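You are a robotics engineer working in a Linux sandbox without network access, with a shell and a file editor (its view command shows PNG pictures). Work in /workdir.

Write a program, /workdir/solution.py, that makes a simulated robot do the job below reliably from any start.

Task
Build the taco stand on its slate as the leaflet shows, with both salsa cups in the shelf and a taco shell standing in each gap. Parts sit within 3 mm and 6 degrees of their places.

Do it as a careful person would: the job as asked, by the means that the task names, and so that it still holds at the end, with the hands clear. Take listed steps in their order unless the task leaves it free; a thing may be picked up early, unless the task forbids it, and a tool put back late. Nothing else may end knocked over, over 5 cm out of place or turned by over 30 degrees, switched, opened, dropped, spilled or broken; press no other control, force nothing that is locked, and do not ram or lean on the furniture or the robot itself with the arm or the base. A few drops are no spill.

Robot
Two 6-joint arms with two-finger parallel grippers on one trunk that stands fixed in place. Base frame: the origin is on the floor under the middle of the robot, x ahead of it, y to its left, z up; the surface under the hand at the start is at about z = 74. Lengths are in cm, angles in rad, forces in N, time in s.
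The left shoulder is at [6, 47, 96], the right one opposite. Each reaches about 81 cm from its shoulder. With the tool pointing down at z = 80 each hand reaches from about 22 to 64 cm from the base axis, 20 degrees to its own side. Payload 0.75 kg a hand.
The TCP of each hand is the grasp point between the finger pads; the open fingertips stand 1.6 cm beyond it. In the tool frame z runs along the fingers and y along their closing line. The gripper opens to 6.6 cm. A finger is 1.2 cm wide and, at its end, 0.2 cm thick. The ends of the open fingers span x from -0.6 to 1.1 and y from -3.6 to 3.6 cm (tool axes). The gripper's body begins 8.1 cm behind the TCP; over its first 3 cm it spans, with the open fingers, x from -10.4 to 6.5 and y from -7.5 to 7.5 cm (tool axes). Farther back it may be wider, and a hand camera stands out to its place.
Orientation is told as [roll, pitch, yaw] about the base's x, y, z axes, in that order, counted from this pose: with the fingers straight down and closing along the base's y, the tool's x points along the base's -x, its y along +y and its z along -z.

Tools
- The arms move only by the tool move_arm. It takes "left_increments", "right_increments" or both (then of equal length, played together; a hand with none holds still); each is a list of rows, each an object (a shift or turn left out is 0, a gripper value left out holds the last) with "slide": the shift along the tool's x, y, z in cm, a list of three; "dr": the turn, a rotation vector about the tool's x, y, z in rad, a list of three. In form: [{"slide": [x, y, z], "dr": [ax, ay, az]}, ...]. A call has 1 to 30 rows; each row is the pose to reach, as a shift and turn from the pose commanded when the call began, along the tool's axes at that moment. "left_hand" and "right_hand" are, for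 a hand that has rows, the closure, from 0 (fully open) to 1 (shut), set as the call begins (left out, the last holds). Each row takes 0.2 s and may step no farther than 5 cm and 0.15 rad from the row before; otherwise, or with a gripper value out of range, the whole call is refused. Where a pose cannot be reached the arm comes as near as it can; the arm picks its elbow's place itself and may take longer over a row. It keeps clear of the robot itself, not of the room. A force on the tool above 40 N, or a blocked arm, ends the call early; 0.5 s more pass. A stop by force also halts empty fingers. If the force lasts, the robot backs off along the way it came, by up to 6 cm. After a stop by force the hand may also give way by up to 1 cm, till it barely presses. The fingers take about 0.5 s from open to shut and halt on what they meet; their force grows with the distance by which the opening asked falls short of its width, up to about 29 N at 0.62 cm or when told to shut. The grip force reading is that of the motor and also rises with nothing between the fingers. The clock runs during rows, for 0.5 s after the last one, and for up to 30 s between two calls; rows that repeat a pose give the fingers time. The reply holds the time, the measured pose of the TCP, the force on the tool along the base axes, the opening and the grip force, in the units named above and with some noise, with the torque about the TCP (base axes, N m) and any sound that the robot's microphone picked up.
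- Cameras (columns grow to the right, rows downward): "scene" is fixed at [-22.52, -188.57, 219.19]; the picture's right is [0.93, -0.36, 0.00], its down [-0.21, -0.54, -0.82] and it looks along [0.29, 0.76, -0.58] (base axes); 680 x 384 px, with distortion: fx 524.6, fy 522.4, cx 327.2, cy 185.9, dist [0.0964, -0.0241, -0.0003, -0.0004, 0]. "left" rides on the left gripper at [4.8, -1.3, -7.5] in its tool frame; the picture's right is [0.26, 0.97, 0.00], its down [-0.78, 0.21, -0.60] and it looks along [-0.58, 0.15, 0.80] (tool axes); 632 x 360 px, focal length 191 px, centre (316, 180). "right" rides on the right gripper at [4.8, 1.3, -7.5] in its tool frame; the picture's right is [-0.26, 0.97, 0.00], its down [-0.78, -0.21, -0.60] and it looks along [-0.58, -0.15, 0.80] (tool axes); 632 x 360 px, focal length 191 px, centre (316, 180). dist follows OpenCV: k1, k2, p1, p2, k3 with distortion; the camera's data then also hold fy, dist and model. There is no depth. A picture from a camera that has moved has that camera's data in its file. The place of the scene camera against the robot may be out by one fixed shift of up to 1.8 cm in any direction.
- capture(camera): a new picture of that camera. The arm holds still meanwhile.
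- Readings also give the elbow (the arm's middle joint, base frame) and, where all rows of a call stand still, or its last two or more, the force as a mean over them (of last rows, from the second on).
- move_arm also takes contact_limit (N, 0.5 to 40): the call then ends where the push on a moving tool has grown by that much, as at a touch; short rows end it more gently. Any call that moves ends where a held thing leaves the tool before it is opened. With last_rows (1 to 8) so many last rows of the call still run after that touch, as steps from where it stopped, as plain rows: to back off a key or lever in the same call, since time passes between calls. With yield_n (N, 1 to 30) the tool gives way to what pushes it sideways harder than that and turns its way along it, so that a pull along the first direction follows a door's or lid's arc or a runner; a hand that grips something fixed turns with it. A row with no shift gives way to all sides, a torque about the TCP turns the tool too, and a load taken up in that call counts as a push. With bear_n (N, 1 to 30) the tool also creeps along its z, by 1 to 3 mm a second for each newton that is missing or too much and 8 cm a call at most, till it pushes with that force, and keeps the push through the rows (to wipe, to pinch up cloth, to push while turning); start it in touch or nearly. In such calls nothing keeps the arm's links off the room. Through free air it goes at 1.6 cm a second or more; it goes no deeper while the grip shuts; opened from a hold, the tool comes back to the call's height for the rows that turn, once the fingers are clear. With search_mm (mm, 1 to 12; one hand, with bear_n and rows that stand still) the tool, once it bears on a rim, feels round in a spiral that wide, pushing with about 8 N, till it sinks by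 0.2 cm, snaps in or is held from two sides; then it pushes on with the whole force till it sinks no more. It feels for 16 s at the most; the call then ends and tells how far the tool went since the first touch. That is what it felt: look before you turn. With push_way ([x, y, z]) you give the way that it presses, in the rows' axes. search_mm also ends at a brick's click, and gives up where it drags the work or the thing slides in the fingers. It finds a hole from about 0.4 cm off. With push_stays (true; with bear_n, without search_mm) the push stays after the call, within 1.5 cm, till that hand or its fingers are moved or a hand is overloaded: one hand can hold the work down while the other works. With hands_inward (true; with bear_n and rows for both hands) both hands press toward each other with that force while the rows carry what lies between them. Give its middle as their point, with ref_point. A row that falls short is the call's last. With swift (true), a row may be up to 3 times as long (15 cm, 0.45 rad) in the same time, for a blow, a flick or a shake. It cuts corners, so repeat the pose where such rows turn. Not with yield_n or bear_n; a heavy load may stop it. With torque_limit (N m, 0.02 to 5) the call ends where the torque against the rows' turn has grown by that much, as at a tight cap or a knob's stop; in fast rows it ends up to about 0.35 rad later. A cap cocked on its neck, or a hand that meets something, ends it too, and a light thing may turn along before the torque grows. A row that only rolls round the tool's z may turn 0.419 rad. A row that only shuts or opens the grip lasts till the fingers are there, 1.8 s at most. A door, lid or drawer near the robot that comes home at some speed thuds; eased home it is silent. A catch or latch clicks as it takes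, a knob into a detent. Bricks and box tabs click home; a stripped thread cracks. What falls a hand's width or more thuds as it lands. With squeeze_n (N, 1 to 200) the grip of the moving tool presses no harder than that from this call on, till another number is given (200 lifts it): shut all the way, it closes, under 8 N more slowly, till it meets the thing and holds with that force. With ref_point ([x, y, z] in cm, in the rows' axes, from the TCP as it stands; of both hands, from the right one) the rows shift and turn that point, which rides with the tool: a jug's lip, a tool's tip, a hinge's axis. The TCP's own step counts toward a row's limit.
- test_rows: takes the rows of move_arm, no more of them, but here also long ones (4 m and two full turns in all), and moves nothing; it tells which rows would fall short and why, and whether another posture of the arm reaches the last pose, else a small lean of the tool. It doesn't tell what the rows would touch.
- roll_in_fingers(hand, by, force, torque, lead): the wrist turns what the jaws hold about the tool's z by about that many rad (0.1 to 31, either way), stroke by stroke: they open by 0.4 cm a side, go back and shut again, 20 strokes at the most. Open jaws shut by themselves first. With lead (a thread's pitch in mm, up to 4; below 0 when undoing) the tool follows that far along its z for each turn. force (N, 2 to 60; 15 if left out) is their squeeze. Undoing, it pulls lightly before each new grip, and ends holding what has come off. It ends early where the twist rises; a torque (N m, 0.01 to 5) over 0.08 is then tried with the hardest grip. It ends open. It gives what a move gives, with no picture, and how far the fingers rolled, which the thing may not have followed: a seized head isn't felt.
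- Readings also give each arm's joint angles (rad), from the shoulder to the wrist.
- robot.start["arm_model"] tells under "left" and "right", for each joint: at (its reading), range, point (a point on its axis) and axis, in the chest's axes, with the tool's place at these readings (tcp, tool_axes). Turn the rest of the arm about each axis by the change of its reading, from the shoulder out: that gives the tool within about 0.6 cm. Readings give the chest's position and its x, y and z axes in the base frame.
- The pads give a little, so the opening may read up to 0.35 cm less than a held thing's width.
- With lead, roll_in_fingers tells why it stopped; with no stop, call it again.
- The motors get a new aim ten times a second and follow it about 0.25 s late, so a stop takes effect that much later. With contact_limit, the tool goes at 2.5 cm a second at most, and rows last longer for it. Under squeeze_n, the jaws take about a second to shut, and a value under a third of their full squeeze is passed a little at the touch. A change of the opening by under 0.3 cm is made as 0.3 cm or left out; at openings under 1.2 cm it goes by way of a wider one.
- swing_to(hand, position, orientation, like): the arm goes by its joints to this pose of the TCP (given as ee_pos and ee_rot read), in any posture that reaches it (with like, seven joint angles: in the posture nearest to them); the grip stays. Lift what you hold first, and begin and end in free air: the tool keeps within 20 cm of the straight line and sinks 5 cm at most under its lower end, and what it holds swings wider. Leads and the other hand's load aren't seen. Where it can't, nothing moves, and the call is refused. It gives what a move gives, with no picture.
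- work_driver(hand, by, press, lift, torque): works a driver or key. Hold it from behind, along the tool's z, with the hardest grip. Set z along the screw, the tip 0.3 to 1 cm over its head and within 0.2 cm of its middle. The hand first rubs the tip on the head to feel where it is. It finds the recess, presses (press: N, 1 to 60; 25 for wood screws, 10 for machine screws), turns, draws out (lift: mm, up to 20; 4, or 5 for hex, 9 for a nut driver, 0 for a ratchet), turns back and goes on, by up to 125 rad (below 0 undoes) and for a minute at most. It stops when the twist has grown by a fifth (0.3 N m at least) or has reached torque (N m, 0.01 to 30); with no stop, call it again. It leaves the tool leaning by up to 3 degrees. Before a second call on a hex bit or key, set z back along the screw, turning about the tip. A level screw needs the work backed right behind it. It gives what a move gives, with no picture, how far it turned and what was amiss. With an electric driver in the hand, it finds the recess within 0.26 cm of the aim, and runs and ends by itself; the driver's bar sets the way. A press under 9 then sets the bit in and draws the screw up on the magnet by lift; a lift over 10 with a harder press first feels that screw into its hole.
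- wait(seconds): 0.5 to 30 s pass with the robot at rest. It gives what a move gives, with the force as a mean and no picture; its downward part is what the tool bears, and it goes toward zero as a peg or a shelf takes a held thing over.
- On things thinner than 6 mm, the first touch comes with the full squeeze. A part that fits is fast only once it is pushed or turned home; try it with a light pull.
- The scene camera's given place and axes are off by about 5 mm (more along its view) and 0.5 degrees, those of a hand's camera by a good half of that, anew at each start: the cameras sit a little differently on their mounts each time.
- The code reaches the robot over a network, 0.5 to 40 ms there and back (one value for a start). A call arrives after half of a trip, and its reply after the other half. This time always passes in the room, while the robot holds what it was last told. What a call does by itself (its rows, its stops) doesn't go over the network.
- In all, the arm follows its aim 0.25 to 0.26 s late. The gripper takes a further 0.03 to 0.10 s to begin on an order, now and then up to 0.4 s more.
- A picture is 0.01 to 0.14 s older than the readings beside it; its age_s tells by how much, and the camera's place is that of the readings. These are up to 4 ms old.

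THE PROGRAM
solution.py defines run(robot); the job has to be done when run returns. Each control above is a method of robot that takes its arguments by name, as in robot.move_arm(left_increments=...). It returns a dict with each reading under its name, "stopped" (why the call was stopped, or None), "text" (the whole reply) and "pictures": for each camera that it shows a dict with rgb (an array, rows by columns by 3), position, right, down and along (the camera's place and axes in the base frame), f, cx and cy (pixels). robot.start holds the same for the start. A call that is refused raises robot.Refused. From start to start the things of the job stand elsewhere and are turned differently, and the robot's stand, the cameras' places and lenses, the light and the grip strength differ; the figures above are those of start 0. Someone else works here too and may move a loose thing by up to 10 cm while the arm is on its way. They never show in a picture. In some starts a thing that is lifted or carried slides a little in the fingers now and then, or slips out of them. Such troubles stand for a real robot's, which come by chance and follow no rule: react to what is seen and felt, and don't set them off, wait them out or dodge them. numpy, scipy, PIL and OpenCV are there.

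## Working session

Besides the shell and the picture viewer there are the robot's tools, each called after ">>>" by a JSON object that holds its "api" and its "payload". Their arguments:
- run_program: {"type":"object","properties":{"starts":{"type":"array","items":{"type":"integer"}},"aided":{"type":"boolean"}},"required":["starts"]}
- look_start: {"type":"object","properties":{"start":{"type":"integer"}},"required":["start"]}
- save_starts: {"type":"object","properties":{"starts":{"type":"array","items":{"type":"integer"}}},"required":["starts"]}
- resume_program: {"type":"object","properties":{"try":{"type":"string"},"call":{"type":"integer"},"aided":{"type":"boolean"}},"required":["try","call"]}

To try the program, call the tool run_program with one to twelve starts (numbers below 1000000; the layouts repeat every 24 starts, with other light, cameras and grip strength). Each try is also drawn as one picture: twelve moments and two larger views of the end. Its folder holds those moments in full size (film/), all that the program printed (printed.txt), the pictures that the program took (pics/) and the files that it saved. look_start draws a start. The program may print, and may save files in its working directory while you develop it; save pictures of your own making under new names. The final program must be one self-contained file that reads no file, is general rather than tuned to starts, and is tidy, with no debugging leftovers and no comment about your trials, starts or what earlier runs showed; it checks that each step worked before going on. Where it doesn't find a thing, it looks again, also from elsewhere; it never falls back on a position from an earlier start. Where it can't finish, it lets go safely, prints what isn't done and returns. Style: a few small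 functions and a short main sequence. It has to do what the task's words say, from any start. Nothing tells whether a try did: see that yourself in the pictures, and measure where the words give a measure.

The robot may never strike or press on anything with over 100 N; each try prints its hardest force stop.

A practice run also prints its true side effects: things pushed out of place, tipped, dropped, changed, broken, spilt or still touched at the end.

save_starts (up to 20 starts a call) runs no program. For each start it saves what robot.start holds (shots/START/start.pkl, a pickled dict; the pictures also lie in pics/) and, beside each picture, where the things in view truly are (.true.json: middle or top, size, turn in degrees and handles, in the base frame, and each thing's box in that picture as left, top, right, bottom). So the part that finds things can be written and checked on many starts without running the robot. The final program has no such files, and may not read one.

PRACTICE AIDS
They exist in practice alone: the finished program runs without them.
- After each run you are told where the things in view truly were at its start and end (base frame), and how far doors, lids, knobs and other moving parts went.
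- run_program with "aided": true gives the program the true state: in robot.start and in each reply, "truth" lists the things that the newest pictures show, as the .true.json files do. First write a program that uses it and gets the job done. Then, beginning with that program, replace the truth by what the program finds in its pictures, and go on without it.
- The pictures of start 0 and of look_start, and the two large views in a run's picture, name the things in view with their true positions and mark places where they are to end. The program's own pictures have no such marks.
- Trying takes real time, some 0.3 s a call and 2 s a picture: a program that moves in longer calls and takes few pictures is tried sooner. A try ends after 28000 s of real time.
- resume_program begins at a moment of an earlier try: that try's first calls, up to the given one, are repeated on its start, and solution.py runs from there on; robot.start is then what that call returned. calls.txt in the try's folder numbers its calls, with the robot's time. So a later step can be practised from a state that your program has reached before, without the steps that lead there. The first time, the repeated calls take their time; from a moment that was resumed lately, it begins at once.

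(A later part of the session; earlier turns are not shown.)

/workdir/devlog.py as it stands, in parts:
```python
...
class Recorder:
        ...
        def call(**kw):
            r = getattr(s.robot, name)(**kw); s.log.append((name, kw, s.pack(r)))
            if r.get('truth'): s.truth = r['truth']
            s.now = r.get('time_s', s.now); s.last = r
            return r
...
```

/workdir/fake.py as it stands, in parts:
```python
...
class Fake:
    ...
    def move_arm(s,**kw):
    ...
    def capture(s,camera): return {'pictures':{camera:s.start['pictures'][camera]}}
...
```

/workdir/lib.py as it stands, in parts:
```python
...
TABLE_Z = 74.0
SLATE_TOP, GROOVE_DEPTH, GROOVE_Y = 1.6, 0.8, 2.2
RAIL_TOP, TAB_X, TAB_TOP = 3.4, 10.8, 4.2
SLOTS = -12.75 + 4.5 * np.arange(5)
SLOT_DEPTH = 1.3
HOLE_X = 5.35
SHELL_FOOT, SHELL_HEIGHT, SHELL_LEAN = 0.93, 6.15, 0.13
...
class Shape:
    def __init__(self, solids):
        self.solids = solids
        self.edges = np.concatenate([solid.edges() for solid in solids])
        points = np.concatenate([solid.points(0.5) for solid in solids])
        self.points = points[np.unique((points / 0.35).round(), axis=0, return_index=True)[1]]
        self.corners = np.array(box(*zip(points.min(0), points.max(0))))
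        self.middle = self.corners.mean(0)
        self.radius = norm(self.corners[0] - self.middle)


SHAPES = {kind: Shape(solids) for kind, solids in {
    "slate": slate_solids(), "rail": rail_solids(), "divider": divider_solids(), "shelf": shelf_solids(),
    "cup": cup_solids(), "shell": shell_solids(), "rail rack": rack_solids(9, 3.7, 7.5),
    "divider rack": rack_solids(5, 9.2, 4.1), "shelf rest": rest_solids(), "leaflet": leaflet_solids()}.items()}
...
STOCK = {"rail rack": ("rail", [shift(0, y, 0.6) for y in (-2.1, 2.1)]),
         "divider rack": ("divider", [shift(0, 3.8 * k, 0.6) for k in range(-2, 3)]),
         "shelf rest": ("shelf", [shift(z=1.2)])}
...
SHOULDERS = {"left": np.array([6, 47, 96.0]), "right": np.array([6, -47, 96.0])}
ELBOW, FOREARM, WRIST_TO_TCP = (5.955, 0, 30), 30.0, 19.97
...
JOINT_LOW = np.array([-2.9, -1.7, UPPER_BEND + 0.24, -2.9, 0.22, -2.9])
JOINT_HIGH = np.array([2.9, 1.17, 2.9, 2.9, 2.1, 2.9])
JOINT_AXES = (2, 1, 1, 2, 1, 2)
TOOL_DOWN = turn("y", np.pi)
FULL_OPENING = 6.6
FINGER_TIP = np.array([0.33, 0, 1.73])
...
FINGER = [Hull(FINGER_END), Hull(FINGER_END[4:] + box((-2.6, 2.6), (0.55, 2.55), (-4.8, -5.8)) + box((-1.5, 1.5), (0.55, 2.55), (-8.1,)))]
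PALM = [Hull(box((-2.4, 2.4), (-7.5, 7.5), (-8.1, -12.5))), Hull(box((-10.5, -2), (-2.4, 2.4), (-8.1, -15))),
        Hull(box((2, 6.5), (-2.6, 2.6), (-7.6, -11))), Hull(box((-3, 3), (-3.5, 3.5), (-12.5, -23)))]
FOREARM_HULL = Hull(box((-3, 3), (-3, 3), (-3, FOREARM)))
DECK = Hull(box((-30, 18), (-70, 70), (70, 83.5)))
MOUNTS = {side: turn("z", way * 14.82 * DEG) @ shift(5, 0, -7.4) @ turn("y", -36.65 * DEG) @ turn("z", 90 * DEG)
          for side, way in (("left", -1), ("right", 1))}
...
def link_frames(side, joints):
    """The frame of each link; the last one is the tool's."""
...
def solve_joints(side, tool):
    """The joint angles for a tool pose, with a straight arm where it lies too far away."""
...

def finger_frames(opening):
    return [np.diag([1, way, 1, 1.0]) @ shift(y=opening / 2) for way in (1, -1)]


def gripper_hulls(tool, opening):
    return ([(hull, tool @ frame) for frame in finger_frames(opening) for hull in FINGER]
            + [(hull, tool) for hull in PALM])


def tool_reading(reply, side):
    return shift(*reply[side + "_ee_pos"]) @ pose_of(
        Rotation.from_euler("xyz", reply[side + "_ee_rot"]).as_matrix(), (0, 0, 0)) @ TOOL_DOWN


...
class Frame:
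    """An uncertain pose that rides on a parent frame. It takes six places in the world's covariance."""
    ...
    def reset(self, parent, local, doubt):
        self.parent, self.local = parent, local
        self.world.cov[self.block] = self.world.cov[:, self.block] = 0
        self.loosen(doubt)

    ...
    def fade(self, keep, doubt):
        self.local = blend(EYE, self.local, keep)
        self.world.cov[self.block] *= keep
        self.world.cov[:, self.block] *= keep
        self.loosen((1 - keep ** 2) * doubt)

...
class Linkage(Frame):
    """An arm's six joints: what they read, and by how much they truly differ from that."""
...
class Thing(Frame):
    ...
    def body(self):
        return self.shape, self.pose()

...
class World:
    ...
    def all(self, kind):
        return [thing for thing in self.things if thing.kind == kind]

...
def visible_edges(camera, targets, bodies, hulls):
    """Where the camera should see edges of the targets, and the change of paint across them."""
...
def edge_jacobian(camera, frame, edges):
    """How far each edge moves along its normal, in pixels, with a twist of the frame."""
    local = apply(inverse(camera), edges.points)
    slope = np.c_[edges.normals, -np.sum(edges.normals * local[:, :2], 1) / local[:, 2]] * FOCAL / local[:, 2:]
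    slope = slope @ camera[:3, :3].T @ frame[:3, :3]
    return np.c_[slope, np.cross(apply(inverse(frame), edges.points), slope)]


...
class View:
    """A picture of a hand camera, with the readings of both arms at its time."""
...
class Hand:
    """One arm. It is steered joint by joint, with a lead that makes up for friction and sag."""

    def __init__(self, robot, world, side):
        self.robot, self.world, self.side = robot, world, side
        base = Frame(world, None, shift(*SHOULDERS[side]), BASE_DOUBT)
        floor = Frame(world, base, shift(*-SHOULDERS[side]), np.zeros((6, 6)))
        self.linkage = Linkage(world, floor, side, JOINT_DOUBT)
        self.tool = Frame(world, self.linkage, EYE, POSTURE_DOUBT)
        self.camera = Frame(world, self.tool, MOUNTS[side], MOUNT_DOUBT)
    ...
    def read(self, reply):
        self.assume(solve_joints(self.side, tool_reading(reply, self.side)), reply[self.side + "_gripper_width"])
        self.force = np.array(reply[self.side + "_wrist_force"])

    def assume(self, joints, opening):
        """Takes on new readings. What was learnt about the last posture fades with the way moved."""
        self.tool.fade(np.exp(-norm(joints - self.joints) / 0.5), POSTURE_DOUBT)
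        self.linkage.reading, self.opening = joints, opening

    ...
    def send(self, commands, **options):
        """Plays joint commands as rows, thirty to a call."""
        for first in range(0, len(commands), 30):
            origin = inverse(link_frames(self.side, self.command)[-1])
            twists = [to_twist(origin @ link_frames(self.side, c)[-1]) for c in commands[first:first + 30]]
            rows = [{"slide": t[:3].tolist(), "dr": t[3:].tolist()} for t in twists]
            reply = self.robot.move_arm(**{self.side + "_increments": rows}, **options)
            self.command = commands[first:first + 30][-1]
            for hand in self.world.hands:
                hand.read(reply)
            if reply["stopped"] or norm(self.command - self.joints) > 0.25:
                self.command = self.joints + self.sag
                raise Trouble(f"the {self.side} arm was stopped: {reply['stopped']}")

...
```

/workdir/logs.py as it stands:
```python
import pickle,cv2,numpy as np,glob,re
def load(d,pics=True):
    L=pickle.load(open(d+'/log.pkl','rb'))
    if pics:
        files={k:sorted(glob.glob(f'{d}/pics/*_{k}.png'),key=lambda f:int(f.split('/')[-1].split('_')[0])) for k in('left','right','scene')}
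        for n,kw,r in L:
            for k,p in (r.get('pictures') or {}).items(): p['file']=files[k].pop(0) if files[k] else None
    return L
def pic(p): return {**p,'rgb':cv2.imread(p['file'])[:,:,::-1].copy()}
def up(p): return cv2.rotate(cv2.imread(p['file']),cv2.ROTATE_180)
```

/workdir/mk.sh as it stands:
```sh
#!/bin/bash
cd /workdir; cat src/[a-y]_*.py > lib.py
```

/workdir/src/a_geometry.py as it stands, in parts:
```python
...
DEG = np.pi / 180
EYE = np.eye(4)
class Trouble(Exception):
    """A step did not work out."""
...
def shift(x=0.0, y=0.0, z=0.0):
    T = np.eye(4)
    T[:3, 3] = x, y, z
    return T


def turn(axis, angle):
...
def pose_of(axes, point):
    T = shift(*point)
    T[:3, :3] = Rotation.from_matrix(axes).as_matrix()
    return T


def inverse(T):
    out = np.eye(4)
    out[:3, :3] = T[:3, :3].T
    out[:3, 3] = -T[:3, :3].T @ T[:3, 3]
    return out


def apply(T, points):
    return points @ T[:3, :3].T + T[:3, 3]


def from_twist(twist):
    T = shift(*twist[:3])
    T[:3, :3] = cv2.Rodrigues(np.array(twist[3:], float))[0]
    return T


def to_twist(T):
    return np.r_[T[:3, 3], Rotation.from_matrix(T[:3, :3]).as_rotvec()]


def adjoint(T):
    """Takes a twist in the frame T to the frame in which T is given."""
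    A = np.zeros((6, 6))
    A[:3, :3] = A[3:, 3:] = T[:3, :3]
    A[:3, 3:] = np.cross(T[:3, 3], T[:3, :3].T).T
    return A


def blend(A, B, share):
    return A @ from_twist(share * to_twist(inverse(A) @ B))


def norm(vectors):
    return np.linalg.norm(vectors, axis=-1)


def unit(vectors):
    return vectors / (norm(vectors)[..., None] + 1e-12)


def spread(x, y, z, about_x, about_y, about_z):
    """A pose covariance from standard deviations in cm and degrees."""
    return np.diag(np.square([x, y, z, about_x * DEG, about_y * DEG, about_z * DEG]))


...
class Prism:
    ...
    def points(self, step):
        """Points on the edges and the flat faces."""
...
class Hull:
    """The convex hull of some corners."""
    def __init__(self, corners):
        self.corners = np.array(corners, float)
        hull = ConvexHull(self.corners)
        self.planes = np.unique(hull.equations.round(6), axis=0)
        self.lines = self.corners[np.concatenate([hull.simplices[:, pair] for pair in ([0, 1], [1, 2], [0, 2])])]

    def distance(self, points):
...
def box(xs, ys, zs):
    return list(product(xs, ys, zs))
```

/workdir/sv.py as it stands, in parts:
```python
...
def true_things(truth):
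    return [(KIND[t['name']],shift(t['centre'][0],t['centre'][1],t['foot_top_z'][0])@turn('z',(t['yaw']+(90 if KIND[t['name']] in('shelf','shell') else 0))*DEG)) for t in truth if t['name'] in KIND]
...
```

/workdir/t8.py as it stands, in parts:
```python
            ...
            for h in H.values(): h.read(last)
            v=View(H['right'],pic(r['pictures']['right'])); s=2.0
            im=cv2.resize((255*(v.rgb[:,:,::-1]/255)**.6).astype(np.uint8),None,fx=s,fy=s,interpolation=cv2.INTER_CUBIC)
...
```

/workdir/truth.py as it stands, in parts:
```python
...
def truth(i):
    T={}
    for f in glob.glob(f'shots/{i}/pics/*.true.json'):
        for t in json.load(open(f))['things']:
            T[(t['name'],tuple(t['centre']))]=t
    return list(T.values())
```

View /workdir/tmp/m.png

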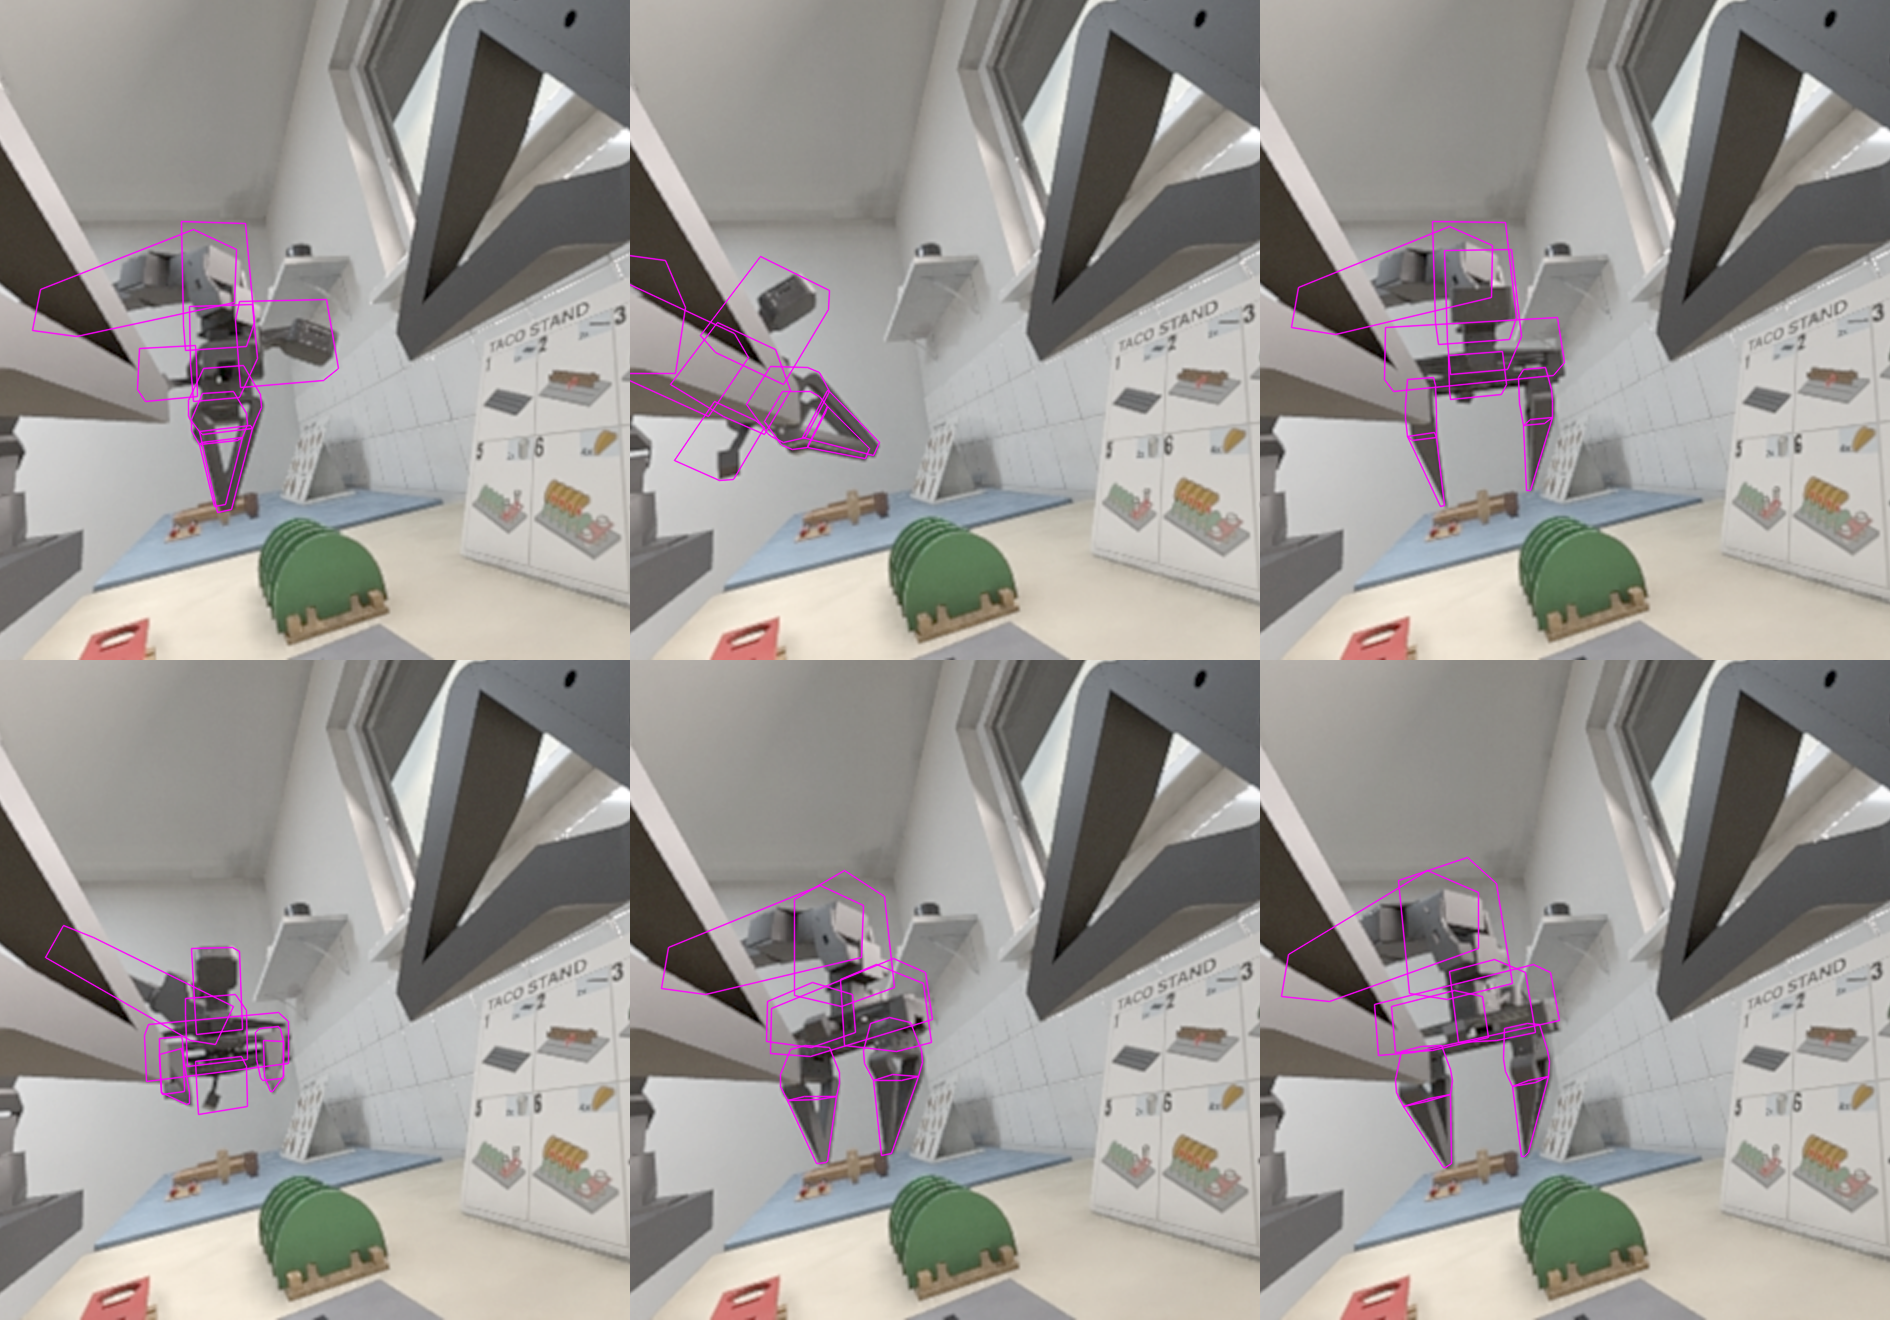

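```bash
cd /workdir && python - <<'EOF'
s=open('src/a_geometry.py').read()
s=s.replace('''        self.lines = self.corners[np.concatenate([hull.simplices[:, pair] for pair in ([0, 1], [1, 2], [0, 2])])]
''','''        pairs = np.unique(np.sort(hull.simplices[:, [0, 1, 1, 2, 0, 2]].reshape(-1, 2)), axis=0)
        self.points = np.concatenate([np.linspace(a, b, int(norm(b - a)) + 2) for a, b in self.corners[pairs]])
''')
s=s.replace('''def spread(''','''def angle_between(A, B):
    return norm(to_twist(inverse(A) @ B)[3:])


def distance_between(A, B):
    return norm(A[:3, 3] - B[:3, 3])


def spread(''')
open('src/a_geometry.py','w').write(s)
s=open('src/b_models.py').read()
s=s.replace("(-2.4, 2.4), (-8.1, -15))","(-2.4, 2.4), (-9.5, -15))").replace("box((-3, 3), (-3, 3), (-3, FOREARM))","box((-3.5, 3.5), (-3.5, 3.5), (-3, FOREARM))")
s=s.replace("        self.radius = norm(self.corners[0] - self.middle)\n","        self.radius = norm(self.corners[0] - self.middle)\n        self.hull = Hull(self.corners)\n")
s=s.replace('''def finger_frames(''','''def joint_lags(side, joints):
    """How far the command runs ahead of each joint: to bear the arm's weight, and to beat friction."""
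    links = np.array(link_frames(side, joints))
    at, axes = links[:, :3, 3], links[range(6), :3, JOINT_AXES]
    gripper = at[3] + links[5, :3, :3] @ [-0.6, 0, 8]
    moments = [0.775 * at[2] + 0.375 * at[3] + 0.85 * gripper - 2 * at[1], 0.85 * (gripper - at[3])]
    shoulder, wrist = 0.0981 * np.sum(np.cross(moments, [0, 0, -1]) * axes[[1, 3]], 1)
    return (np.array([0, 0.13 - 0.18 * shoulder, 0, -1.13 * wrist, 0, 0]) * DEG,
            np.array([0.12, 0.56 + 0.08 * shoulder, 0.33, 0.16, 0.14, 0.16]) * DEG)


def finger_frames(''')
s=s.replace("Hull(box((-30, 18), (-70, 70), (70, 83.5)))","Hull(box((0, 18), (-70, 70), (75, 83.5)))")
open('src/b_models.py','w').write(s)
EOF
cat > src/e_hand.py <<'EOF'


# ---------------------------------------------------------------- moving an arm

JOINT_DOUBT = np.diag(np.square(np.array([1.2, 1.2, 1.2, 2.0, 1.5, 2.0]) * DEG))
BASE_DOUBT = spread(0.3, 0.3, 0.3, 0.3, 0.3, 0.2)
POSTURE_DOUBT = spread(0.12, 0.12, 0.1, 0.3, 0.3, 0.3)
MOUNT_DOUBT = spread(0.3, 0.3, 0.3, 0.3, 0.3, 0.3)
PLAY_DOUBT = spread(0.02, 0.02, 0.02, 0.05, 0.05, 0.05)


class Room:
    """What a hand has to keep clear of."""

    def __init__(self, things, hulls=()):
        self.hulls = [(DECK, EYE), *hulls]
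        self.clouds = [apply(T, hull.points) for hull, T in self.hulls] + [thing.points() for thing in things]
        self.low, self.high = (np.array([end(cloud, 0) for cloud in self.clouds]) for end in (np.min, np.max))

    def clearance(self, hulls, least=2.5):
        for hull, T in hulls:
            corners = apply(T, hull.corners)
            least = min(least, corners[:, 2].min() - TABLE_Z)
            reach = max(least, 0)
            for k in np.flatnonzero(np.all((self.low < corners.max(0) + reach) & (self.high > corners.min(0) - reach), 1)):
                least = min(least, hull.distance(apply(inverse(T), self.clouds[k])).min())
                if k < len(self.hulls):
                    least = min(least, self.hulls[k][0].distance(apply(inverse(self.hulls[k][1]), corners)).min())
        return least


class Hand:
    """One arm. It is steered joint by joint, with a lead that makes up for friction and sag."""

    def __init__(self, robot, world, side):
        self.robot, self.world, self.side, self.load = robot, world, side, None
        base = Frame(world, None, shift(*SHOULDERS[side]), BASE_DOUBT)
        floor = Frame(world, base, shift(*-SHOULDERS[side]), np.zeros((6, 6)))
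        self.linkage = Linkage(world, floor, side, JOINT_DOUBT)
        self.tool = Frame(world, self.linkage, EYE, POSTURE_DOUBT)
        self.camera = Frame(world, self.tool, MOUNTS[side], MOUNT_DOUBT)
        self.home = shift(33, 0.8 * SHOULDERS[side][1], 102) @ turn("y", -0.3) @ TOOL_DOWN
        self.read(robot.start)
        self.command, self.bias = self.joints.copy(), np.zeros(6)
        self.command[1] = np.pi - self.command[2] - self.command[4]
        world.hands.append(self)

    @property
    def joints(self):
        return self.linkage.reading

    @property
    def other(self):
        return next(hand for hand in self.world.hands if hand is not self)

    def read(self, reply):
        self.assume(solve_joints(self.side, tool_reading(reply, self.side)), reply[self.side + "_gripper_width"])
        self.force = np.array(reply[self.side + "_wrist_force"])

    def assume(self, joints, opening):
        """Takes on new readings. What was learnt about the last posture fades with the way moved."""
        self.tool.fade(np.exp(-norm(joints - self.joints) / 0.5), POSTURE_DOUBT)
        self.linkage.reading, self.opening = joints, opening

    def solve(self, tool):
        nominal = inverse(self.linkage.parent.pose()) @ tool @ inverse(self.tool.local)
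        return solve_joints(self.side, nominal) - self.linkage.offsets

    def tool_at(self, joints):
        return self.linkage.links(joints)[-1] @ self.tool.local

    def strain(self, tool, slack=0.08):
        """Grows as a pose comes near the ends of the joints' ranges, and is infinite without that much slack."""
        joints = self.solve(tool)
        room = np.minimum(joints - JOINT_LOW, JOINT_HIGH - joints)
        return np.sum((1 - room / [0.3, 0.3, 0.65, 0.4, 0.35, 0.4]).clip(0) ** 2) * 2 if room.min() > slack else np.inf

    def within_reach(self, tool):
        """The pose, drawn in toward the shoulder if need be."""
        inward = unit((SHOULDERS[self.side] - tool[:3, 3]) * [1, 1, 0])
        while self.solve(tool)[2] < JOINT_LOW[2] + 0.05:
            tool = shift(*0.3 * inward) @ tool
        return tool

    def hulls(self, joints=None, opening=None):
        links = self.linkage.links(joints)
        opening = self.opening if opening is None else opening
        return gripper_hulls(links[-1] @ self.tool.local, opening) + [(FOREARM_HULL, links[2])]

    def bulk(self, joints=None):
        """The hulls of the arm and of what it holds."""
        return self.hulls(joints) + ([(self.load.shape.hull, self.tool_at(joints) @ self.load.local)] if self.load else [])

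    def send(self, commands, **options):
        """Plays joint commands as rows, thirty to a call."""
        for first in range(0, len(commands), 30):
            origin = inverse(link_frames(self.side, self.command)[-1])
            twists = [to_twist(origin @ link_frames(self.side, c)[-1]) for c in commands[first:first + 30]]
            rows = [{"slide": t[:3].tolist(), "dr": t[3:].tolist()} for t in twists]
            reply = self.robot.move_arm(**{self.side + "_increments": rows}, **options)
            self.command = commands[first:first + 30][-1]
            for hand in self.world.hands:
                hand.read(reply)
            if reply["stopped"] or norm(self.command - self.joints) > 0.25:
                self.command = self.led(self.joints, 0)
                raise Trouble(f"the {self.side} arm was stopped: {reply['stopped']}")

    def led(self, joints, ways):
        """The command that brings the joints there, coming from these directions."""
        sag, friction = joint_lags(self.side, joints)
        return joints + self.bias + sag + ways * friction

    def rows_between(self, start, end, step):
        ends = [link_frames(self.side, joints)[-1] for joints in np.linspace(start, end, 5)]
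        twists = np.array([to_twist(inverse(a) @ b) for a, b in zip(ends, ends[1:])])
        count = 4.2 * max(norm(twists[:, :3]).max() / step, norm(twists[:, 3:]).max() / min(0.14, 0.1 * step))
        return list(np.linspace(start, end, int(count) + 2)[1:])

    def follow(self, path, step, free=True):
        """Goes through joint waypoints in rows of at most `step` cm. In free air it ends at ease, so as not to creep."""
        ways, last, commands = np.zeros(6), self.joints, [self.command]
        for joints in path:
            moving = abs(joints - last) > 0.04 * DEG
            ways, start, last = np.where(moving, np.sign(joints - last), ways), last, np.where(moving, joints, last)
            rows = self.rows_between(self.led(start, ways), self.led(last, ways), step)
            commands += self.rows_between(commands[-1], rows[0], 4.5) + rows[1:]
        if step > 0.5 and len(rows) > 1:
            commands[-1:] = [rows[-2] + share * (rows[-1] - rows[-2]) for share in (0.6, 0.9, 1)]
        self.send(commands[1:] + ([commands[-1]] * 2 + [self.led(last, 0)] if free else []))
        if free:
            self.bias += 0.25 * np.clip(last - self.joints, -0.5 * DEG, 0.5 * DEG) * abs(ways)

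    def glide(self, poses, step=1.0, free=True):
        """Moves the tool in straight lines."""
        path, start = [], self.tool.pose()
        for goal in poses:
            count = int(distance_between(start, goal) / 2) + 1
            path += [self.solve(blend(start, goal, (k + 1) / count)) for k in range(count)]
            start = goal
        if np.any((np.array(path) < JOINT_LOW - 0.08) | (np.array(path) > JOINT_HIGH + 0.06)):
            raise Trouble(f"the {self.side} arm cannot reach there")
        self.follow(path, step, free)

    def settle(self, goal, tolerance, step=1.0):
        for _ in range(4):
            self.glide([goal], step)
            if distance_between(self.tool.pose(), goal) + 6 * angle_between(self.tool.pose(), goal) < tolerance:
                return

    def ease(self):
        self.send(self.rows_between(self.command, self.led(self.joints, 0), 2))

    def grip(self, opening, squeeze=200):
        self.send([self.command] * (6 if opening == 0 else 1), squeeze_n=squeeze,
                  **{self.side + "_hand": float(np.clip(1 - opening / FULL_OPENING, 0, 1))})

    def passable(self, room, route):
        """Whether the arm keeps its distance along a route. Near its ends less will do."""
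        path = [route[0]] + [row for a, b in zip(route, route[1:]) for row in self.rows_between(a, b, 2.0)]
        first, last = (0.75 * room.clearance(self.bulk(joints)) - 0.1 for joints in (path[0], path[-1]))
        order = sorted(range(len(path)), key=lambda k: (k % 4, k))
        return all(room.clearance(self.bulk(path[k])) > min(1.8, first + 0.3 * k, last + 0.3 * (len(path) - 1 - k)) for k in order)

    def routes(self, goal):
        start, end = self.tool.pose(), self.solve(goal)
        yield [end]
        for height in (4, 9, 15):
            over = [self.solve(self.within_reach(shift(z=height) @ pose)) for pose in (start, goal)]
            yield from ([over[0], end], [over[1], end], [*over, end], [over[0], self.solve(self.home), over[1], end])
        random = np.random.default_rng(0)
        for _ in range(60):
            yield [(self.joints + end) / 2 + random.normal([0, -0.3, 0.2, 0, 0, 0], 0.35), end]

    def travel(self, goal):
        """Takes the tool to a far goal by a way that is free."""
        if distance_between(self.tool.pose(), goal) < 1.5 and angle_between(self.tool.pose(), goal) < 0.05:
            return
        loads = [hand.load for hand in self.world.hands]
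        room = Room([thing for thing in self.world.things if thing not in loads], self.other.bulk())
        for route in self.routes(goal):
            if np.all((np.array(route) > JOINT_LOW) & (np.array(route) < JOINT_HIGH)) and self.passable(room, [self.joints] + route):
                return self.follow(route, 2.5 if self.load else 3.5)
        raise Trouble(f"the {self.side} arm has no free way")

    def photograph(self):
        return View(self, self.robot.capture(camera=self.side)["pictures"][self.side])

    def aimed(self, eye, target, roll=0.0):
        """The tool pose in which the camera at `eye` sees the target clear of the fingers."""
        ahead = unit(np.subtract(target, eye))
        level = unit(np.array([ahead[0] + 0.5, ahead[1], 0]))
        right = unit(np.cross(level + [0, 0, 1], ahead))
        camera = pose_of(np.c_[right, np.cross(ahead, right), ahead], eye) @ turn("z", roll) @ turn("x", -30 * DEG)
        return camera @ inverse(self.camera.local)
EOF
cat > src/g_plan.py <<'EOF'


# ---------------------------------------------------------------- choosing how to hold and to watch

Grasp = namedtuple("Grasp", "pose cost tipping")
Hold = namedtuple("Hold", "cost hand grasp pose part")
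Jaws = namedtuple("Jaws", "width gap squeeze")
JAWS = {"rail": Jaws(0.8, 2.2, 200), "divider": Jaws(0.6, 1.9, 200), "shelf": Jaws(5.6, FULL_OPENING, 200),
        "cup": Jaws(4.15, 5.6, 12), "shell": Jaws(0.18, 1.6, 200)}
RAIL_LEAN = 8 * DEG
HAND_OVER_COST = 2.5


def pinch(x, z, tilt, flip):
    """The tool with its fingertips at x, z, closing along y and leaning toward x."""
    return shift(x, 0, z) @ turn("y", tilt) @ turn("z", flip) @ TOOL_DOWN @ shift(*-FINGER_TIP)


def grasps_of(kind):
    """The ways to hold a part, as tool poses in its frame."""
    for tilt, flip in product(np.array([-62, -52, -42, -30, -15, 0, 15, 30, 42, 52, 62]) * DEG, (0, np.pi)):
        sin, cos, cost = np.sin(tilt), np.cos(tilt), 0.6 * tilt ** 2
        if kind == "rail":
            for x in (-10.5, -6, -1.5, 0.75, 3, 7.5):
                yield Grasp(pinch(x - 0.8 * sin / cos, 1.35 + 0.3 * abs(sin), tilt, flip), cost + 0.02 * x * x, 0)
        elif kind == "divider":
            for x in (0, -2.2, 2.2):
                yield Grasp(pinch(x + 1.6 * sin, 2.9 + 1.2 * cos, tilt, flip), cost + 0.1 * abs(x) + 3 * (abs(x + 1.6 * sin) > 2.5), 0)
        elif kind == "shelf":
            for x in (0, -2.2, 2.2, -3.8, 3.8, -5.5, 5.5):
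                yield Grasp(pinch(x - 0.8 * sin / cos, -0.6 + 0.35 * abs(sin), tilt, flip), cost + 0.02 * x * x, 0)
        elif kind == "cup" and tilt >= 0:
            for heading in np.arange(0, 360, 20) * DEG:
                yield Grasp(turn("z", heading) @ pinch(-0.9 * sin, 4.85 - cos + 0.2 * sin, tilt, flip), cost, 0)
        elif kind == "shell":
            for heading, (x, z), tipping in product((0, np.pi), ((0, 4.75), (-1.8, 4.5), (1.8, 4.5), (-3, 3.6), (3, 3.6)), (0, 0.2, 0.38, -0.25)):
                wall = turn("z", heading) @ shift(y=0.09 - SHELL_FOOT) @ turn("x", SHELL_LEAN)
                yield Grasp(wall @ pinch(x, z, tilt, flip), cost + 0.15 * abs(x) + 12 * abs(tipping), tipping)


def clear_of_itself(kind, grasp):
    return min(hull.distance(apply(inverse(grasp.pose), SHAPES[kind].points)).min() for hull in PALM) > 0.5


GRASPS = {kind: [grasp for grasp in grasps_of(kind) if clear_of_itself(kind, grasp)] for kind in JAWS}


def approach_of(pose, grasp):
    """The tool just before it shuts. A shell out of reach is met aslant and tips into line in the jaws."""
    pivot = shift(*FINGER_TIP) @ shift(z=-0.7)
    along = grasp.pose[:3, :3].T @ np.cross(grasp.pose[:3, 3] * [0, 1, 0], [0, 0, -1])
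    return pose @ grasp.pose @ pivot @ from_twist([0, 0, 0, *(unit(along) * grasp.tipping)]) @ inverse(pivot)


def backed(tool, distance):
    """Drawn back, half along the fingers and half upward."""
    return shift(z=distance / 2) @ tool @ shift(z=-distance / 2)


def crowding(room, hand, tool, opening):
    hulls = hand.hulls(hand.solve(tool), opening)
    tips, rest = room.clearance(hulls[0:4:2], 0.8), room.clearance(hulls[1:4:2] + hulls[4:], 2.0)
    return 2 * (0.8 - tips) + 0.6 * (2.0 - rest) if tips > 0.15 and rest > 0.6 else np.inf


def holds_of(part, poses, room, picking):
    """Each hand's ways to hold the part in one of these poses, the easiest first."""
    jaws, holds = JAWS[part.kind], []
    for hand, pose, grasp in product(part.world.hands, poses, GRASPS[part.kind]):
        if grasp.tipping and not picking:
            continue
        tool = approach_of(pose, grasp)
        cost = grasp.cost + hand.strain(tool)
        if cost < np.inf and hand.strain(backed(tool, 4), 0.02) + hand.strain(shift(z=3) @ tool, 0.02) < np.inf:
            cost += crowding(room, hand, tool, jaws.gap if picking else release_gap(part.kind))
            if cost < np.inf and crowding(room, hand, backed(tool, 3), jaws.gap) < np.inf:
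                holds.append(Hold(cost, hand, grasp, pose, part))
    return sorted(holds, key=lambda hold: hold.cost)


def release_gap(kind):
    return min(max(JAWS[kind].width + 0.9, 1.25), FULL_OPENING)


def same_places(kind, seat):
    turns = {"rail": [0], "cup": np.arange(0, 360, 20) * DEG}.get(kind, [0, np.pi])
    return [seat @ turn("z", angle) for angle in turns]


def meeting_place(giver, given, taker, taken, part):
    """The part's pose in mid-air at which it passes best between these two grasps, or None."""
    gap, far_up = JAWS[part.kind].gap, shift(60, 0, 150)
    if Room([], gripper_hulls(far_up @ given, gap)).clearance(gripper_hulls(far_up @ taken, gap)) < 1.3:
        return None
    things, places = Room([thing for thing in part.world.things if thing is not part]), []
    for x, y, z, yaw in product((34, 42), (-7, 0, 7), (88, 94), np.arange(0, 360, 20) * DEG):
        pose = shift(x, y, z) @ turn("z", yaw) @ shift(*-SHAPES[part.kind].middle * [0, 0, 0.5])
        cost = giver.strain(pose @ given, 0.15)
        if cost < np.inf:
            places.append((cost + taker.strain(pose @ taken, 0.15) + 0.02 * (z + abs(y)), pose))
    for cost, pose in sorted(places, key=lambda place: place[0])[:20]:
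        hulls = [hand.hulls(hand.solve(pose @ grasp), gap) for hand, grasp in ((giver, given), (taker, taken))]
        if (cost < np.inf and things.clearance(hulls[0] + hulls[1] + [(part.shape.hull, pose)]) > 2
                and Room([], hulls[0]).clearance(hulls[1]) > 1.2
                and giver.strain(pose @ given @ shift(z=-7)) + taker.strain(pose @ taken @ shift(z=-7)) < np.inf):
            return pose
    return None


def choose_route(picks, places):
    """The best pair of holds for taking and for setting, with the meeting place if the part has to change hands."""
    pairs = [(pick.cost + place.cost + HAND_OVER_COST * (pick.hand is not place.hand), pick, place)
             for pick, place in product(picks, places)
             if pick.hand is not place.hand or np.allclose(pick.grasp.pose, place.grasp.pose)]
    for _, pick, place in sorted(pairs, key=lambda pair: pair[0])[:3000]:
        if pick.hand is place.hand:
            return pick, place, None
        if angle_between(pick.grasp.pose[:3, 2], place.grasp.pose[:3, 2]) if False else pick.grasp.pose[:3, 2] @ place.grasp.pose[:3, 2] < 0.35:
            meeting = meeting_place(pick.hand, pick.grasp.pose, place.hand, place.grasp.pose, pick.part)
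            if meeting is not None:
                return pick, place, meeting
    raise Trouble("no way to hold the part reaches its place")


def watching_pose(hand, part, seat, stand, tools):
    """Where this hand's camera tells most about the part above its seat, clear of the other hand at these poses."""
    worker, target = hand.other, apply(seat, np.array([0, 0, 1.5]))
    hulls = [worker.hulls(worker.solve(worker.within_reach(tool)), JAWS[part.kind].gap) for tool in tools]
    held = (part.shape, tools[0] @ part.local)
    room = Room([thing for thing in hand.world.things if thing is not part], sum(hulls, [(part.shape.hull, held[1])]))
    bodies, prior = [thing.body() for thing in stand], np.linalg.inv(spread(0.3, 0.15, 0.3, 2, 2, 1))
    corners = np.array([adjoint(shift(*-corner))[:3] for corner in part.shape.corners * [1, 1, 0]])
    best, least = None, np.inf
    for distance, rise, heading in product((19, 25, 33), np.array([28, 42, 58]) * DEG, np.arange(70, 291, 20) * DEG):
        tool = hand.aimed(target + distance * np.array([np.cos(rise) * np.cos(heading), np.cos(rise) * np.sin(heading), np.sin(rise)]), target)
        if hand.strain(tool) == np.inf or room.clearance(hand.hulls(hand.solve(tool), FULL_OPENING), 3) < 2.5:
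            continue
        camera, doubt = tool @ hand.camera.local, 0
        hiding = [(hull, T, 0.3) for hull, T in gripper_hulls(tool, FULL_OPENING)[:4] + hulls[0]]
        for targets in ([held], bodies[:1] if part.kind == "rail" else bodies):
            J = edge_jacobian(camera, seat, visible_edges(camera, targets, bodies + [held], hiding))
            doubt = doubt + np.linalg.inv(0.3 * J.T @ J + 0.01 * prior)
        doubt = np.linalg.inv(np.linalg.inv(doubt) + prior)
        cost = np.sqrt(np.einsum("kij,jl,kil", corners, doubt, corners)) * (1 + 0.1 * hand.strain(tool))
        if cost < least:
            best, least = tool, cost
    return best
EOF
sed -i 's/if angle_between(pick.grasp.pose\[:3, 2\], place.grasp.pose\[:3, 2\]) if False else /if /' src/g_plan.py
cat > src/h_seats.py <<'EOF'


# ---------------------------------------------------------------- the stand

RAIL_FOOT = SLATE_TOP - GROOVE_DEPTH
DECK_LEVEL = RAIL_FOOT + RAIL_TOP
SEATS = ([("rail", shift(0, y, RAIL_FOOT)) for y in (GROOVE_Y, -GROOVE_Y)]
         + [("divider", shift(x, 0, DECK_LEVEL - 2 * SLOT_DEPTH) @ turn("z", 90 * DEG)) for x in SLOTS]
         + [("shelf", shift(TAB_X, 0, DECK_LEVEL) @ turn("z", 90 * DEG))]
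         + [("cup", shift(TAB_X, y, SLATE_TOP)) for y in (HOLE_X, -HOLE_X)]
         + [("shell", shift(x, 0, DECK_LEVEL) @ turn("z", 90 * DEG)) for x in (SLOTS[:-1] + SLOTS[1:]) / 2])
EOF
./mk.sh; cat > t9.py <<'EOF'
# offline planning on true layouts
from sv import *
import time,sys
def scene(n):
    r=type('R',(),{})(); r.start=pickle.load(open(f'shots/{n}/start.pkl','rb')); w=World(); H=[Hand(r,w,s) for s in('left','right')]
    for h in H: h.assume(h.solve(h.home),6.6)
    TT=true_things(tr.truth(n)); Z=np.zeros((6,6)); T=[T for k,T in TT if k=='slate'][0]
    slate=Thing(w,'slate',None,T@turn('z',np.pi*(T[1,0]>0)),Z)
    for rack,(kind,places) in STOCK.items():
        Ts=[T for k,T in TT if k==kind]; C=Ts[0].copy(); C[:3,3]=np.mean([T[:3,3] for T in Ts],0); C[2,3]=74
        r=Thing(w,rack,None,C,Z)
        for p in places: Thing(w,kind,r,p,Z)
    for k,T in TT:
        if k in('cup','shell'): Thing(w,k,None,T,Z)
    return w,H,slate
def desc(h):
    T=h.pose@h.grasp.pose; return '%s%.0f/%.1f%s'%(h.hand.side[0],np.degrees(np.arccos(-T[2,2])),h.cost,'t%.2f'%h.grasp.tipping if h.grasp.tipping else '')
if __name__=='__main__':
  for n in eval(sys.argv[1]):
    w,H,slate=scene(n); t0=time.time(); out=[]
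    for kind,local in SEATS:
        seat=slate.pose()@local; loose=[t for t in w.all(kind) if t.parent is not slate]
        if not loose: out.append('MISSING'); continue
        picks=sum((holds_of(t,[t.pose()],Room([o for o in w.things if o is not t]),True) for t in loose),[])
        places=holds_of(loose[0],same_places(kind,seat),Room(w.things),False)
        try:
            a,b,m=choose_route(picks,places); out.append(kind[:3]+':'+desc(a)+'>'+desc(b))
            a.part.reset(slate,local,np.zeros((6,6)))
        except Trouble as e: out.append(kind+' FAIL %d %d'%(len(picks),len(places))); loose[0].reset(slate,local,np.zeros((6,6)))
    print(n,'%.0fs'%(time.time()-t0),' '.join(out),flush=True)
EOF
export OMP_NUM_THREADS=1; python -c "
import time;t=time.time()
from lib import *
print({k:len(v) for k,v in GRASPS.items()},time.time()-t)"; (timeout 500 python t9.py "[0,3]" > tmp/a.txt 2>&1 &  timeout 500 python t9.py "[1,19]" > tmp/b.txt 2>&1; wait); cat tmp/a.txt tmp/b.txt
```

```text
{'rail': 89, 'divider': 66, 'shelf': 130, 'cup': 216, 'shell': 880} 0.5517399311065674
0 22s rai:r15/0.1>r15/0.9 rai:r15/0.2>r15/0.7 div:l15/0.0>l15/0.1 div:l15/0.0>l15/0.7 div:l30/1.0>l30/0.3 div:l30/1.1>r62/1.6 div:l30/1.1>r62/1.4 she:r42/1.9>r42/0.9 cup:r0/0.0>r0/0.7 cup:r15/0.0>r15/0.8 shell FAIL 1858 64 she:r31/0.2>r31/1.7 she:r17/0.0>r17/0.9 she:r7/0.0>r7/0.8
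3 17s rai:r30/0.7>r30/1.7 rai:r15/0.4>r15/0.9 div:l15/0.0>l15/0.1 div:l30/0.5>l30/0.7 div:l52/0.6>r42/0.3 div:l52/0.6>r42/0.4 div:l15/0.0>r62/4.7 she:l30/1.0>r52/1.1 cup:r15/0.0>r15/0.9 cup:r15/0.0>r15/0.8 she:r31/0.2>r31/1.4 she:r17/0.0>r17/1.1 she:r17/0.0>r17/0.9 she:r17/0.1>r17/0.9
1 12s rai:l15/0.1>l15/1.1 rai:l15/0.1>l15/0.7 div:l0/0.0>l0/0.0 div:l0/0.0>l0/0.0 div:l15/0.0>l15/0.0 div:l15/0.0>l15/0.2 div:l15/3.3>l15/4.5 she:l42/1.5>l42/2.2 cup:r42/0.3>r42/1.2 cup:r15/0.0>r15/0.8 shell FAIL 1096 102 shell FAIL 1085 40 she:r52/0.8>r52/3.4 she:r31/0.6>l43/1.8
19 14s rai:l42/2.8>l42/3.0 rai:l42/2.2>l42/2.7 div:l30/0.2>l30/0.2 div:l52/0.8>l52/1.8 div:l52/1.0>r42/0.4 div:l52/1.7>r42/0.4 div:l30/1.2>r62/1.4 she:l42/1.2>r30/1.0 cup:r42/0.3>r42/1.4 cup:r15/0.0>r15/0.8 she:r43/0.6>r43/1.8 she:r31/0.4>r31/1.4 she:r31/0.2>r31/1.3 she:r17/0.3>r17/1.3
```

```bash
cd /workdir && python - <<'EOF'
s=open('src/g_plan.py').read()
a=s.index('def choose_route'); b=s.index('def watching_pose')
s=s[:a]+'''def choose_route(picks, places):
    """The best pair of holds for taking and for setting, with the meeting place if the part has to change hands."""
    picks, places = ({(hold.hand.side, *hold.grasp.pose.ravel()): hold for hold in sorted(holds, key=lambda hold: -hold.cost)}
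                     for holds in (picks, places))
    pairs = [(pick, places[key]) for key, pick in picks.items() if key in places]
    pairs += [(pick, place) for pick, place in product(picks.values(), places.values())
              if pick.hand is not place.hand and pick.grasp.pose[:3, 2] @ place.grasp.pose[:3, 2] < 0.35]
    for pick, place in sorted(pairs, key=lambda pair: pair[0].cost + pair[1].cost + HAND_OVER_COST * (pair[0].hand is not pair[1].hand)):
        if pick.hand is place.hand:
            return pick, place, None
        meeting = meeting_place(pick.hand, pick.grasp.pose, place.hand, place.grasp.pose, pick.part)
        if meeting is not None:
            return pick, place, meeting
    return None


def plan(parts, seat):
    """Chooses one of the parts and its route to the seat."""
    things, kind = parts[0].world.things, parts[0].kind
    straight = [grasp for grasp in GRASPS[kind] if not grasp.tipping]
    places = holds_of(parts[0], same_places(kind, seat), straight, Room([thing for thing in things if thing not in parts]), release_gap(kind))
    for grasps in (straight, GRASPS[kind]):
        picks = [hold for part in parts for hold in holds_of(
            part, [part.pose()], grasps, Room([thing for thing in things if thing is not part]), JAWS[kind].gap)]
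        route = choose_route(picks, places)
        if route:
            return route
    raise Trouble(f"no way to hold the {kind} reaches its place")


'''+s[b:]
a=s.index('def holds_of'); b=s.index('def release_gap')
s=s[:a]+'''def holds_of(part, poses, grasps, room, opening):
    """Each hand's ways to hold the part in one of these poses."""
    holds = []
    for hand, pose, grasp in product(part.world.hands, poses, grasps):
        tool = approach_of(pose, grasp)
        cost = grasp.cost + hand.strain(tool)
        if cost < np.inf and hand.strain(backed(tool, 4), 0.02) + hand.strain(shift(z=3) @ tool, 0.02) < np.inf:
            cost += crowding(room, hand, tool, opening)
            if cost < np.inf and crowding(room, hand, backed(tool, 3), opening) < np.inf:
                holds.append(Hold(cost, hand, grasp, pose, part))
    return holds


'''+s[b:]
s=s.replace('''    pivot = shift(*FINGER_TIP) @ shift(z=-0.7)
''','''    if not grasp.tipping:
        return pose @ grasp.pose
    pivot = shift(*FINGER_TIP) @ shift(z=-0.7)
''')
s=s.replace('''    turns = {"rail": [0], "cup": np.arange(0, 360, 20) * DEG}''','''    turns = {"rail": [0], "cup": np.arange(0, 360, 40) * DEG}''')
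open('src/g_plan.py','w').write(s)
s=open('t9.py').read()
a=s.index("        picks=sum"); b=s.index("            a.part.reset")
s=s[:a]+"        try:\n            a,b,m=plan(loose,seat); out.append(kind[:1]+':'+desc(a)+'>'+desc(b))\n"+s[b:]
s=s.replace("' FAIL %d %d'%(len(picks),len(places))","' FAIL'").replace("'%s%.0f/%.1f%s'%(h.hand.side[0],np.degrees(np.arccos(-T[2,2])),h.cost,","'%s%.0f%s%s'%(h.hand.side[0],np.degrees(np.arccos(-T[2,2])),'/%.1f'%h.cost if h.cost>2 else '',")
open('t9.py','w').write(s)
EOF
./mk.sh; export OMP_NUM_THREADS=1; (timeout 550 python t9.py "range(12)" > tmp/a.txt 2>&1 &  timeout 550 python t9.py "range(12,24)" > tmp/b.txt 2>&1; wait); cat tmp/a.txt tmp/b.txt
```

```text
0 5s r:r15>r15 r:r15>r15 d:l15>l15 d:l15>l15 d:l30>l30 d:l52/2.2>l52 d:l30>r62 s:r42>r42 c:r0>r0 c:r15>r15 s:r43>l31 s:r31>r31 s:r17>r17 s:r7>r7
1 4s r:l15>l15 r:l15>l15 d:l0>l0 d:l0>l0 d:l15>l15 d:l15>l15 d:l30>l30 s:l42>l42/2.2 c:r42>r42 c:r15>r15 s:r43>l31 s:r43>l31 s:r31>l43 s:r31/6.2t0.38>r31
2 4s r:l30/2.5>l30/4.0 r:r15>r15 d:l30>l30 d:l52>r42 d:l52>r42 d:l52>r42 d:l42>r52 s:l42>r52 c:r30>r30 c:r0>r0 s:r31>r31 s:r31>r31 s:r17>r17 s:r17>r17
3 4s r:r30>r30 r:r15>r15 d:l15>l15 d:l30>l30 d:l52>r42 d:l15>r62/3.9 d:l15>r62/4.7 s:l30>r52 c:r15>r15 c:r15>r15 s:r31>r31 s:r17>r17 s:r17>r17 s:r17>r17
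4 4s r:r15>r15/2.3 r:r15>r15 d:l15>l15 d:l30>l30 d:l42>l42 d:l42>r52 d:l42>r52 s:l30>r42 c:r15>r15 c:r0>r0 s:r43>r43/2.6 s:r31>r31 s:r17>r17 s:r17>r17
5 5s r:r15>r15 r:r0>r0 d:l0>l0 d:l0>l0 d:l15>l15 d:l42>l42 d:l52>r42 s:l30>r42 c:r0>r0 c:r0>r0 s:r43>r43/2.3 s:r31>r31 s:r17>r17 s:r7>r7
6 5s r:r30>r30 r:r30>r30 d:l15>l15 d:l15>l15 d:l15>l15 d:l30>l30 d:l42>l42 s:l42>l42 c:r15>r15 c:r15>r15 s:r43>l31 s:r43>l31 s:r52>r52/2.8 s:r17>l62/2.2
7 4s r:r30>r30 r:r15>r15 d:l15>l15 d:l15>l15 d:l30>l30 d:l52>r42 d:l42>r52 s:l30>r42 c:r15>r15 c:r15>r15 s:r43>r43/2.7 s:r31>r31 s:r17>r17 s:r7>r7
8 5s r:l15>l15 r:l0>l0 d:l0>l0 d:l0>l0 d:l0>l0 d:l15>l15 d:l15>l15 shelf FAIL c:r15>r15 c:r0>r0 s:r43>l31 s:r43>l31 s:r31>r31/3.4 s:r17>r17
9 4s r:r30>r30/2.3 r:r30>r30 d:l30>l30 d:l42>l42 d:l42>l42 d:l52>r42 d:l52>r42 s:l30>r42 c:r30>r30 c:r0>r0 s:r43>l31 s:r43>r43/2.2 s:r31>r31 s:r17>r17
10 5s r:l15>l15 r:l15>l15 d:l0>l0 d:l0>l0 d:l15>l15 d:l15>l15 d:l30>l30 s:l30>r42 c:r30>r30 c:r0>r0 s:r43>l31 s:r43>r43/3.0 s:r31>r31 s:r17>r17
11 4s r:l30>l30/2.5 r:l30>l30 d:l15>l15 d:l15>l15 d:l30>l30 d:l42>l42 d:l52>r42 s:l30>r42 c:r30>r30 c:r0>r0 s:r43>l31 s:r52>r52/3.3 s:r43>r43 s:r17>r17
12 4s r:r30>r30/2.3 r:r15>r15 d:l30>l30 d:l42>l42 d:l52>r42 d:l52>r42 d:l42>r52 s:l30>r52 c:r30>r30 c:r0>r0 s:r31>r31 s:r31>r31 s:r17>r17 s:r17>r17
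13 4s r:r30>r30 r:r15>r15 d:l15>l15 d:l15>l15 d:l15>l15 d:l15>r62/5.5 d:l15>r62/4.7 s:l30>r42 c:r15>r15 c:r30>r30 s:r43>l31 s:r43>l31 s:r31>r31 s:r17>r17
14 5s r:r15>r15 r:r15>r15 d:l30>l30 d:l42>l42 d:l52>r42 d:l52>r42 d:l42>r52 s:l30>r42 c:r15>r15 c:r30>r30 s:r31>r31 s:r17>r17 s:r17>r17 s:r7>r7
15 5s r:r15>r15 r:r15>r15 d:l0>l0 d:l15>l15 d:l15>l15 d:l42>l42 d:l42>r52 s:l42>r30 c:r0>r0 c:r15>r15 s:r31>r31/2.2 s:r17>r17 s:r17>r17 s:r7>r7
16 5s r:r15>r15 r:r0>r0 d:l15>l15 d:l30>l30 d:l52>r42 d:l52>r42 d:l52>r42 s:r30>r30 c:r0>r0 c:r0>r0 s:r17>r17 s:r7>r7 s:r7>r7 s:r17>r17
17 5s r:l30>l30 r:l15>l15 d:l0>l0 d:l15>l15 d:l30>l30 d:l42>l42 d:l42>r52 s:l15>r62 c:r30>r30 c:r0>r0 s:r52>r52/3.3 s:r31>r31 s:r17>r17 s:r17>r17
18 4s r:r30>r30 r:r15>r15 d:l30>l30 d:l30>l30 d:l52>l52 d:l52>r42 d:l52>r42 s:r30>r30 c:r15>r15 c:r0>r0 s:r43>r43/2.3 s:r31>r31 s:r17>r17 s:r17>r17
19 4s r:l42/2.8>l42/3.0 r:l42/2.2>l42/2.7 d:l30>l30 d:l52>l52 d:l52>r42 d:l52>r42 d:l30>r62 s:l42>r30 c:r42>r42 c:r15>r15 s:r43>r43 s:r31>r31 s:r31>r31 s:r17>r17
20 4s r:r30>r30 r:r15>r15 d:l15>l15 d:l15>l15 d:l30>l30 d:l52>l52 d:l52>r42 s:l30>r42 c:r15>r15 c:r0>r0 s:r43>l31 s:r31>r31 s:r31>r31 s:r17>r17
21 5s r:l15>l15 r:l0>l0 d:l0>l0 d:l0>l0 d:l15>l15 d:l15>l15 d:l30>l30 s:l30>l30 c:r15>r15 c:r0>r0 s:r43>l31 s:r43>l31 s:r31>r31 s:r17>r17
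22 4s r:l30>r42/3.1 r:r30>r30/2.5 d:l30>l30 d:l30>l30 d:l30>l30 d:l52>l52 d:l52>r42 s:l30>r42 c:r30>r30 c:r15>r15 s:r43>l31 s:r31>l43 s:r31>l52/2.1 s:r31>r31
23 5s r:r15>r15 r:r0>r0 d:l52>l52 d:l52>r42 d:l15/3.3>r62/2.1 d:l15>r62/3.9 d:l30>r62/3.9 s:r30>r30 c:r0>r0 c:r15>r15 s:r31>r31 s:r17>r17 s:r7>r7 s:r7>r7
```

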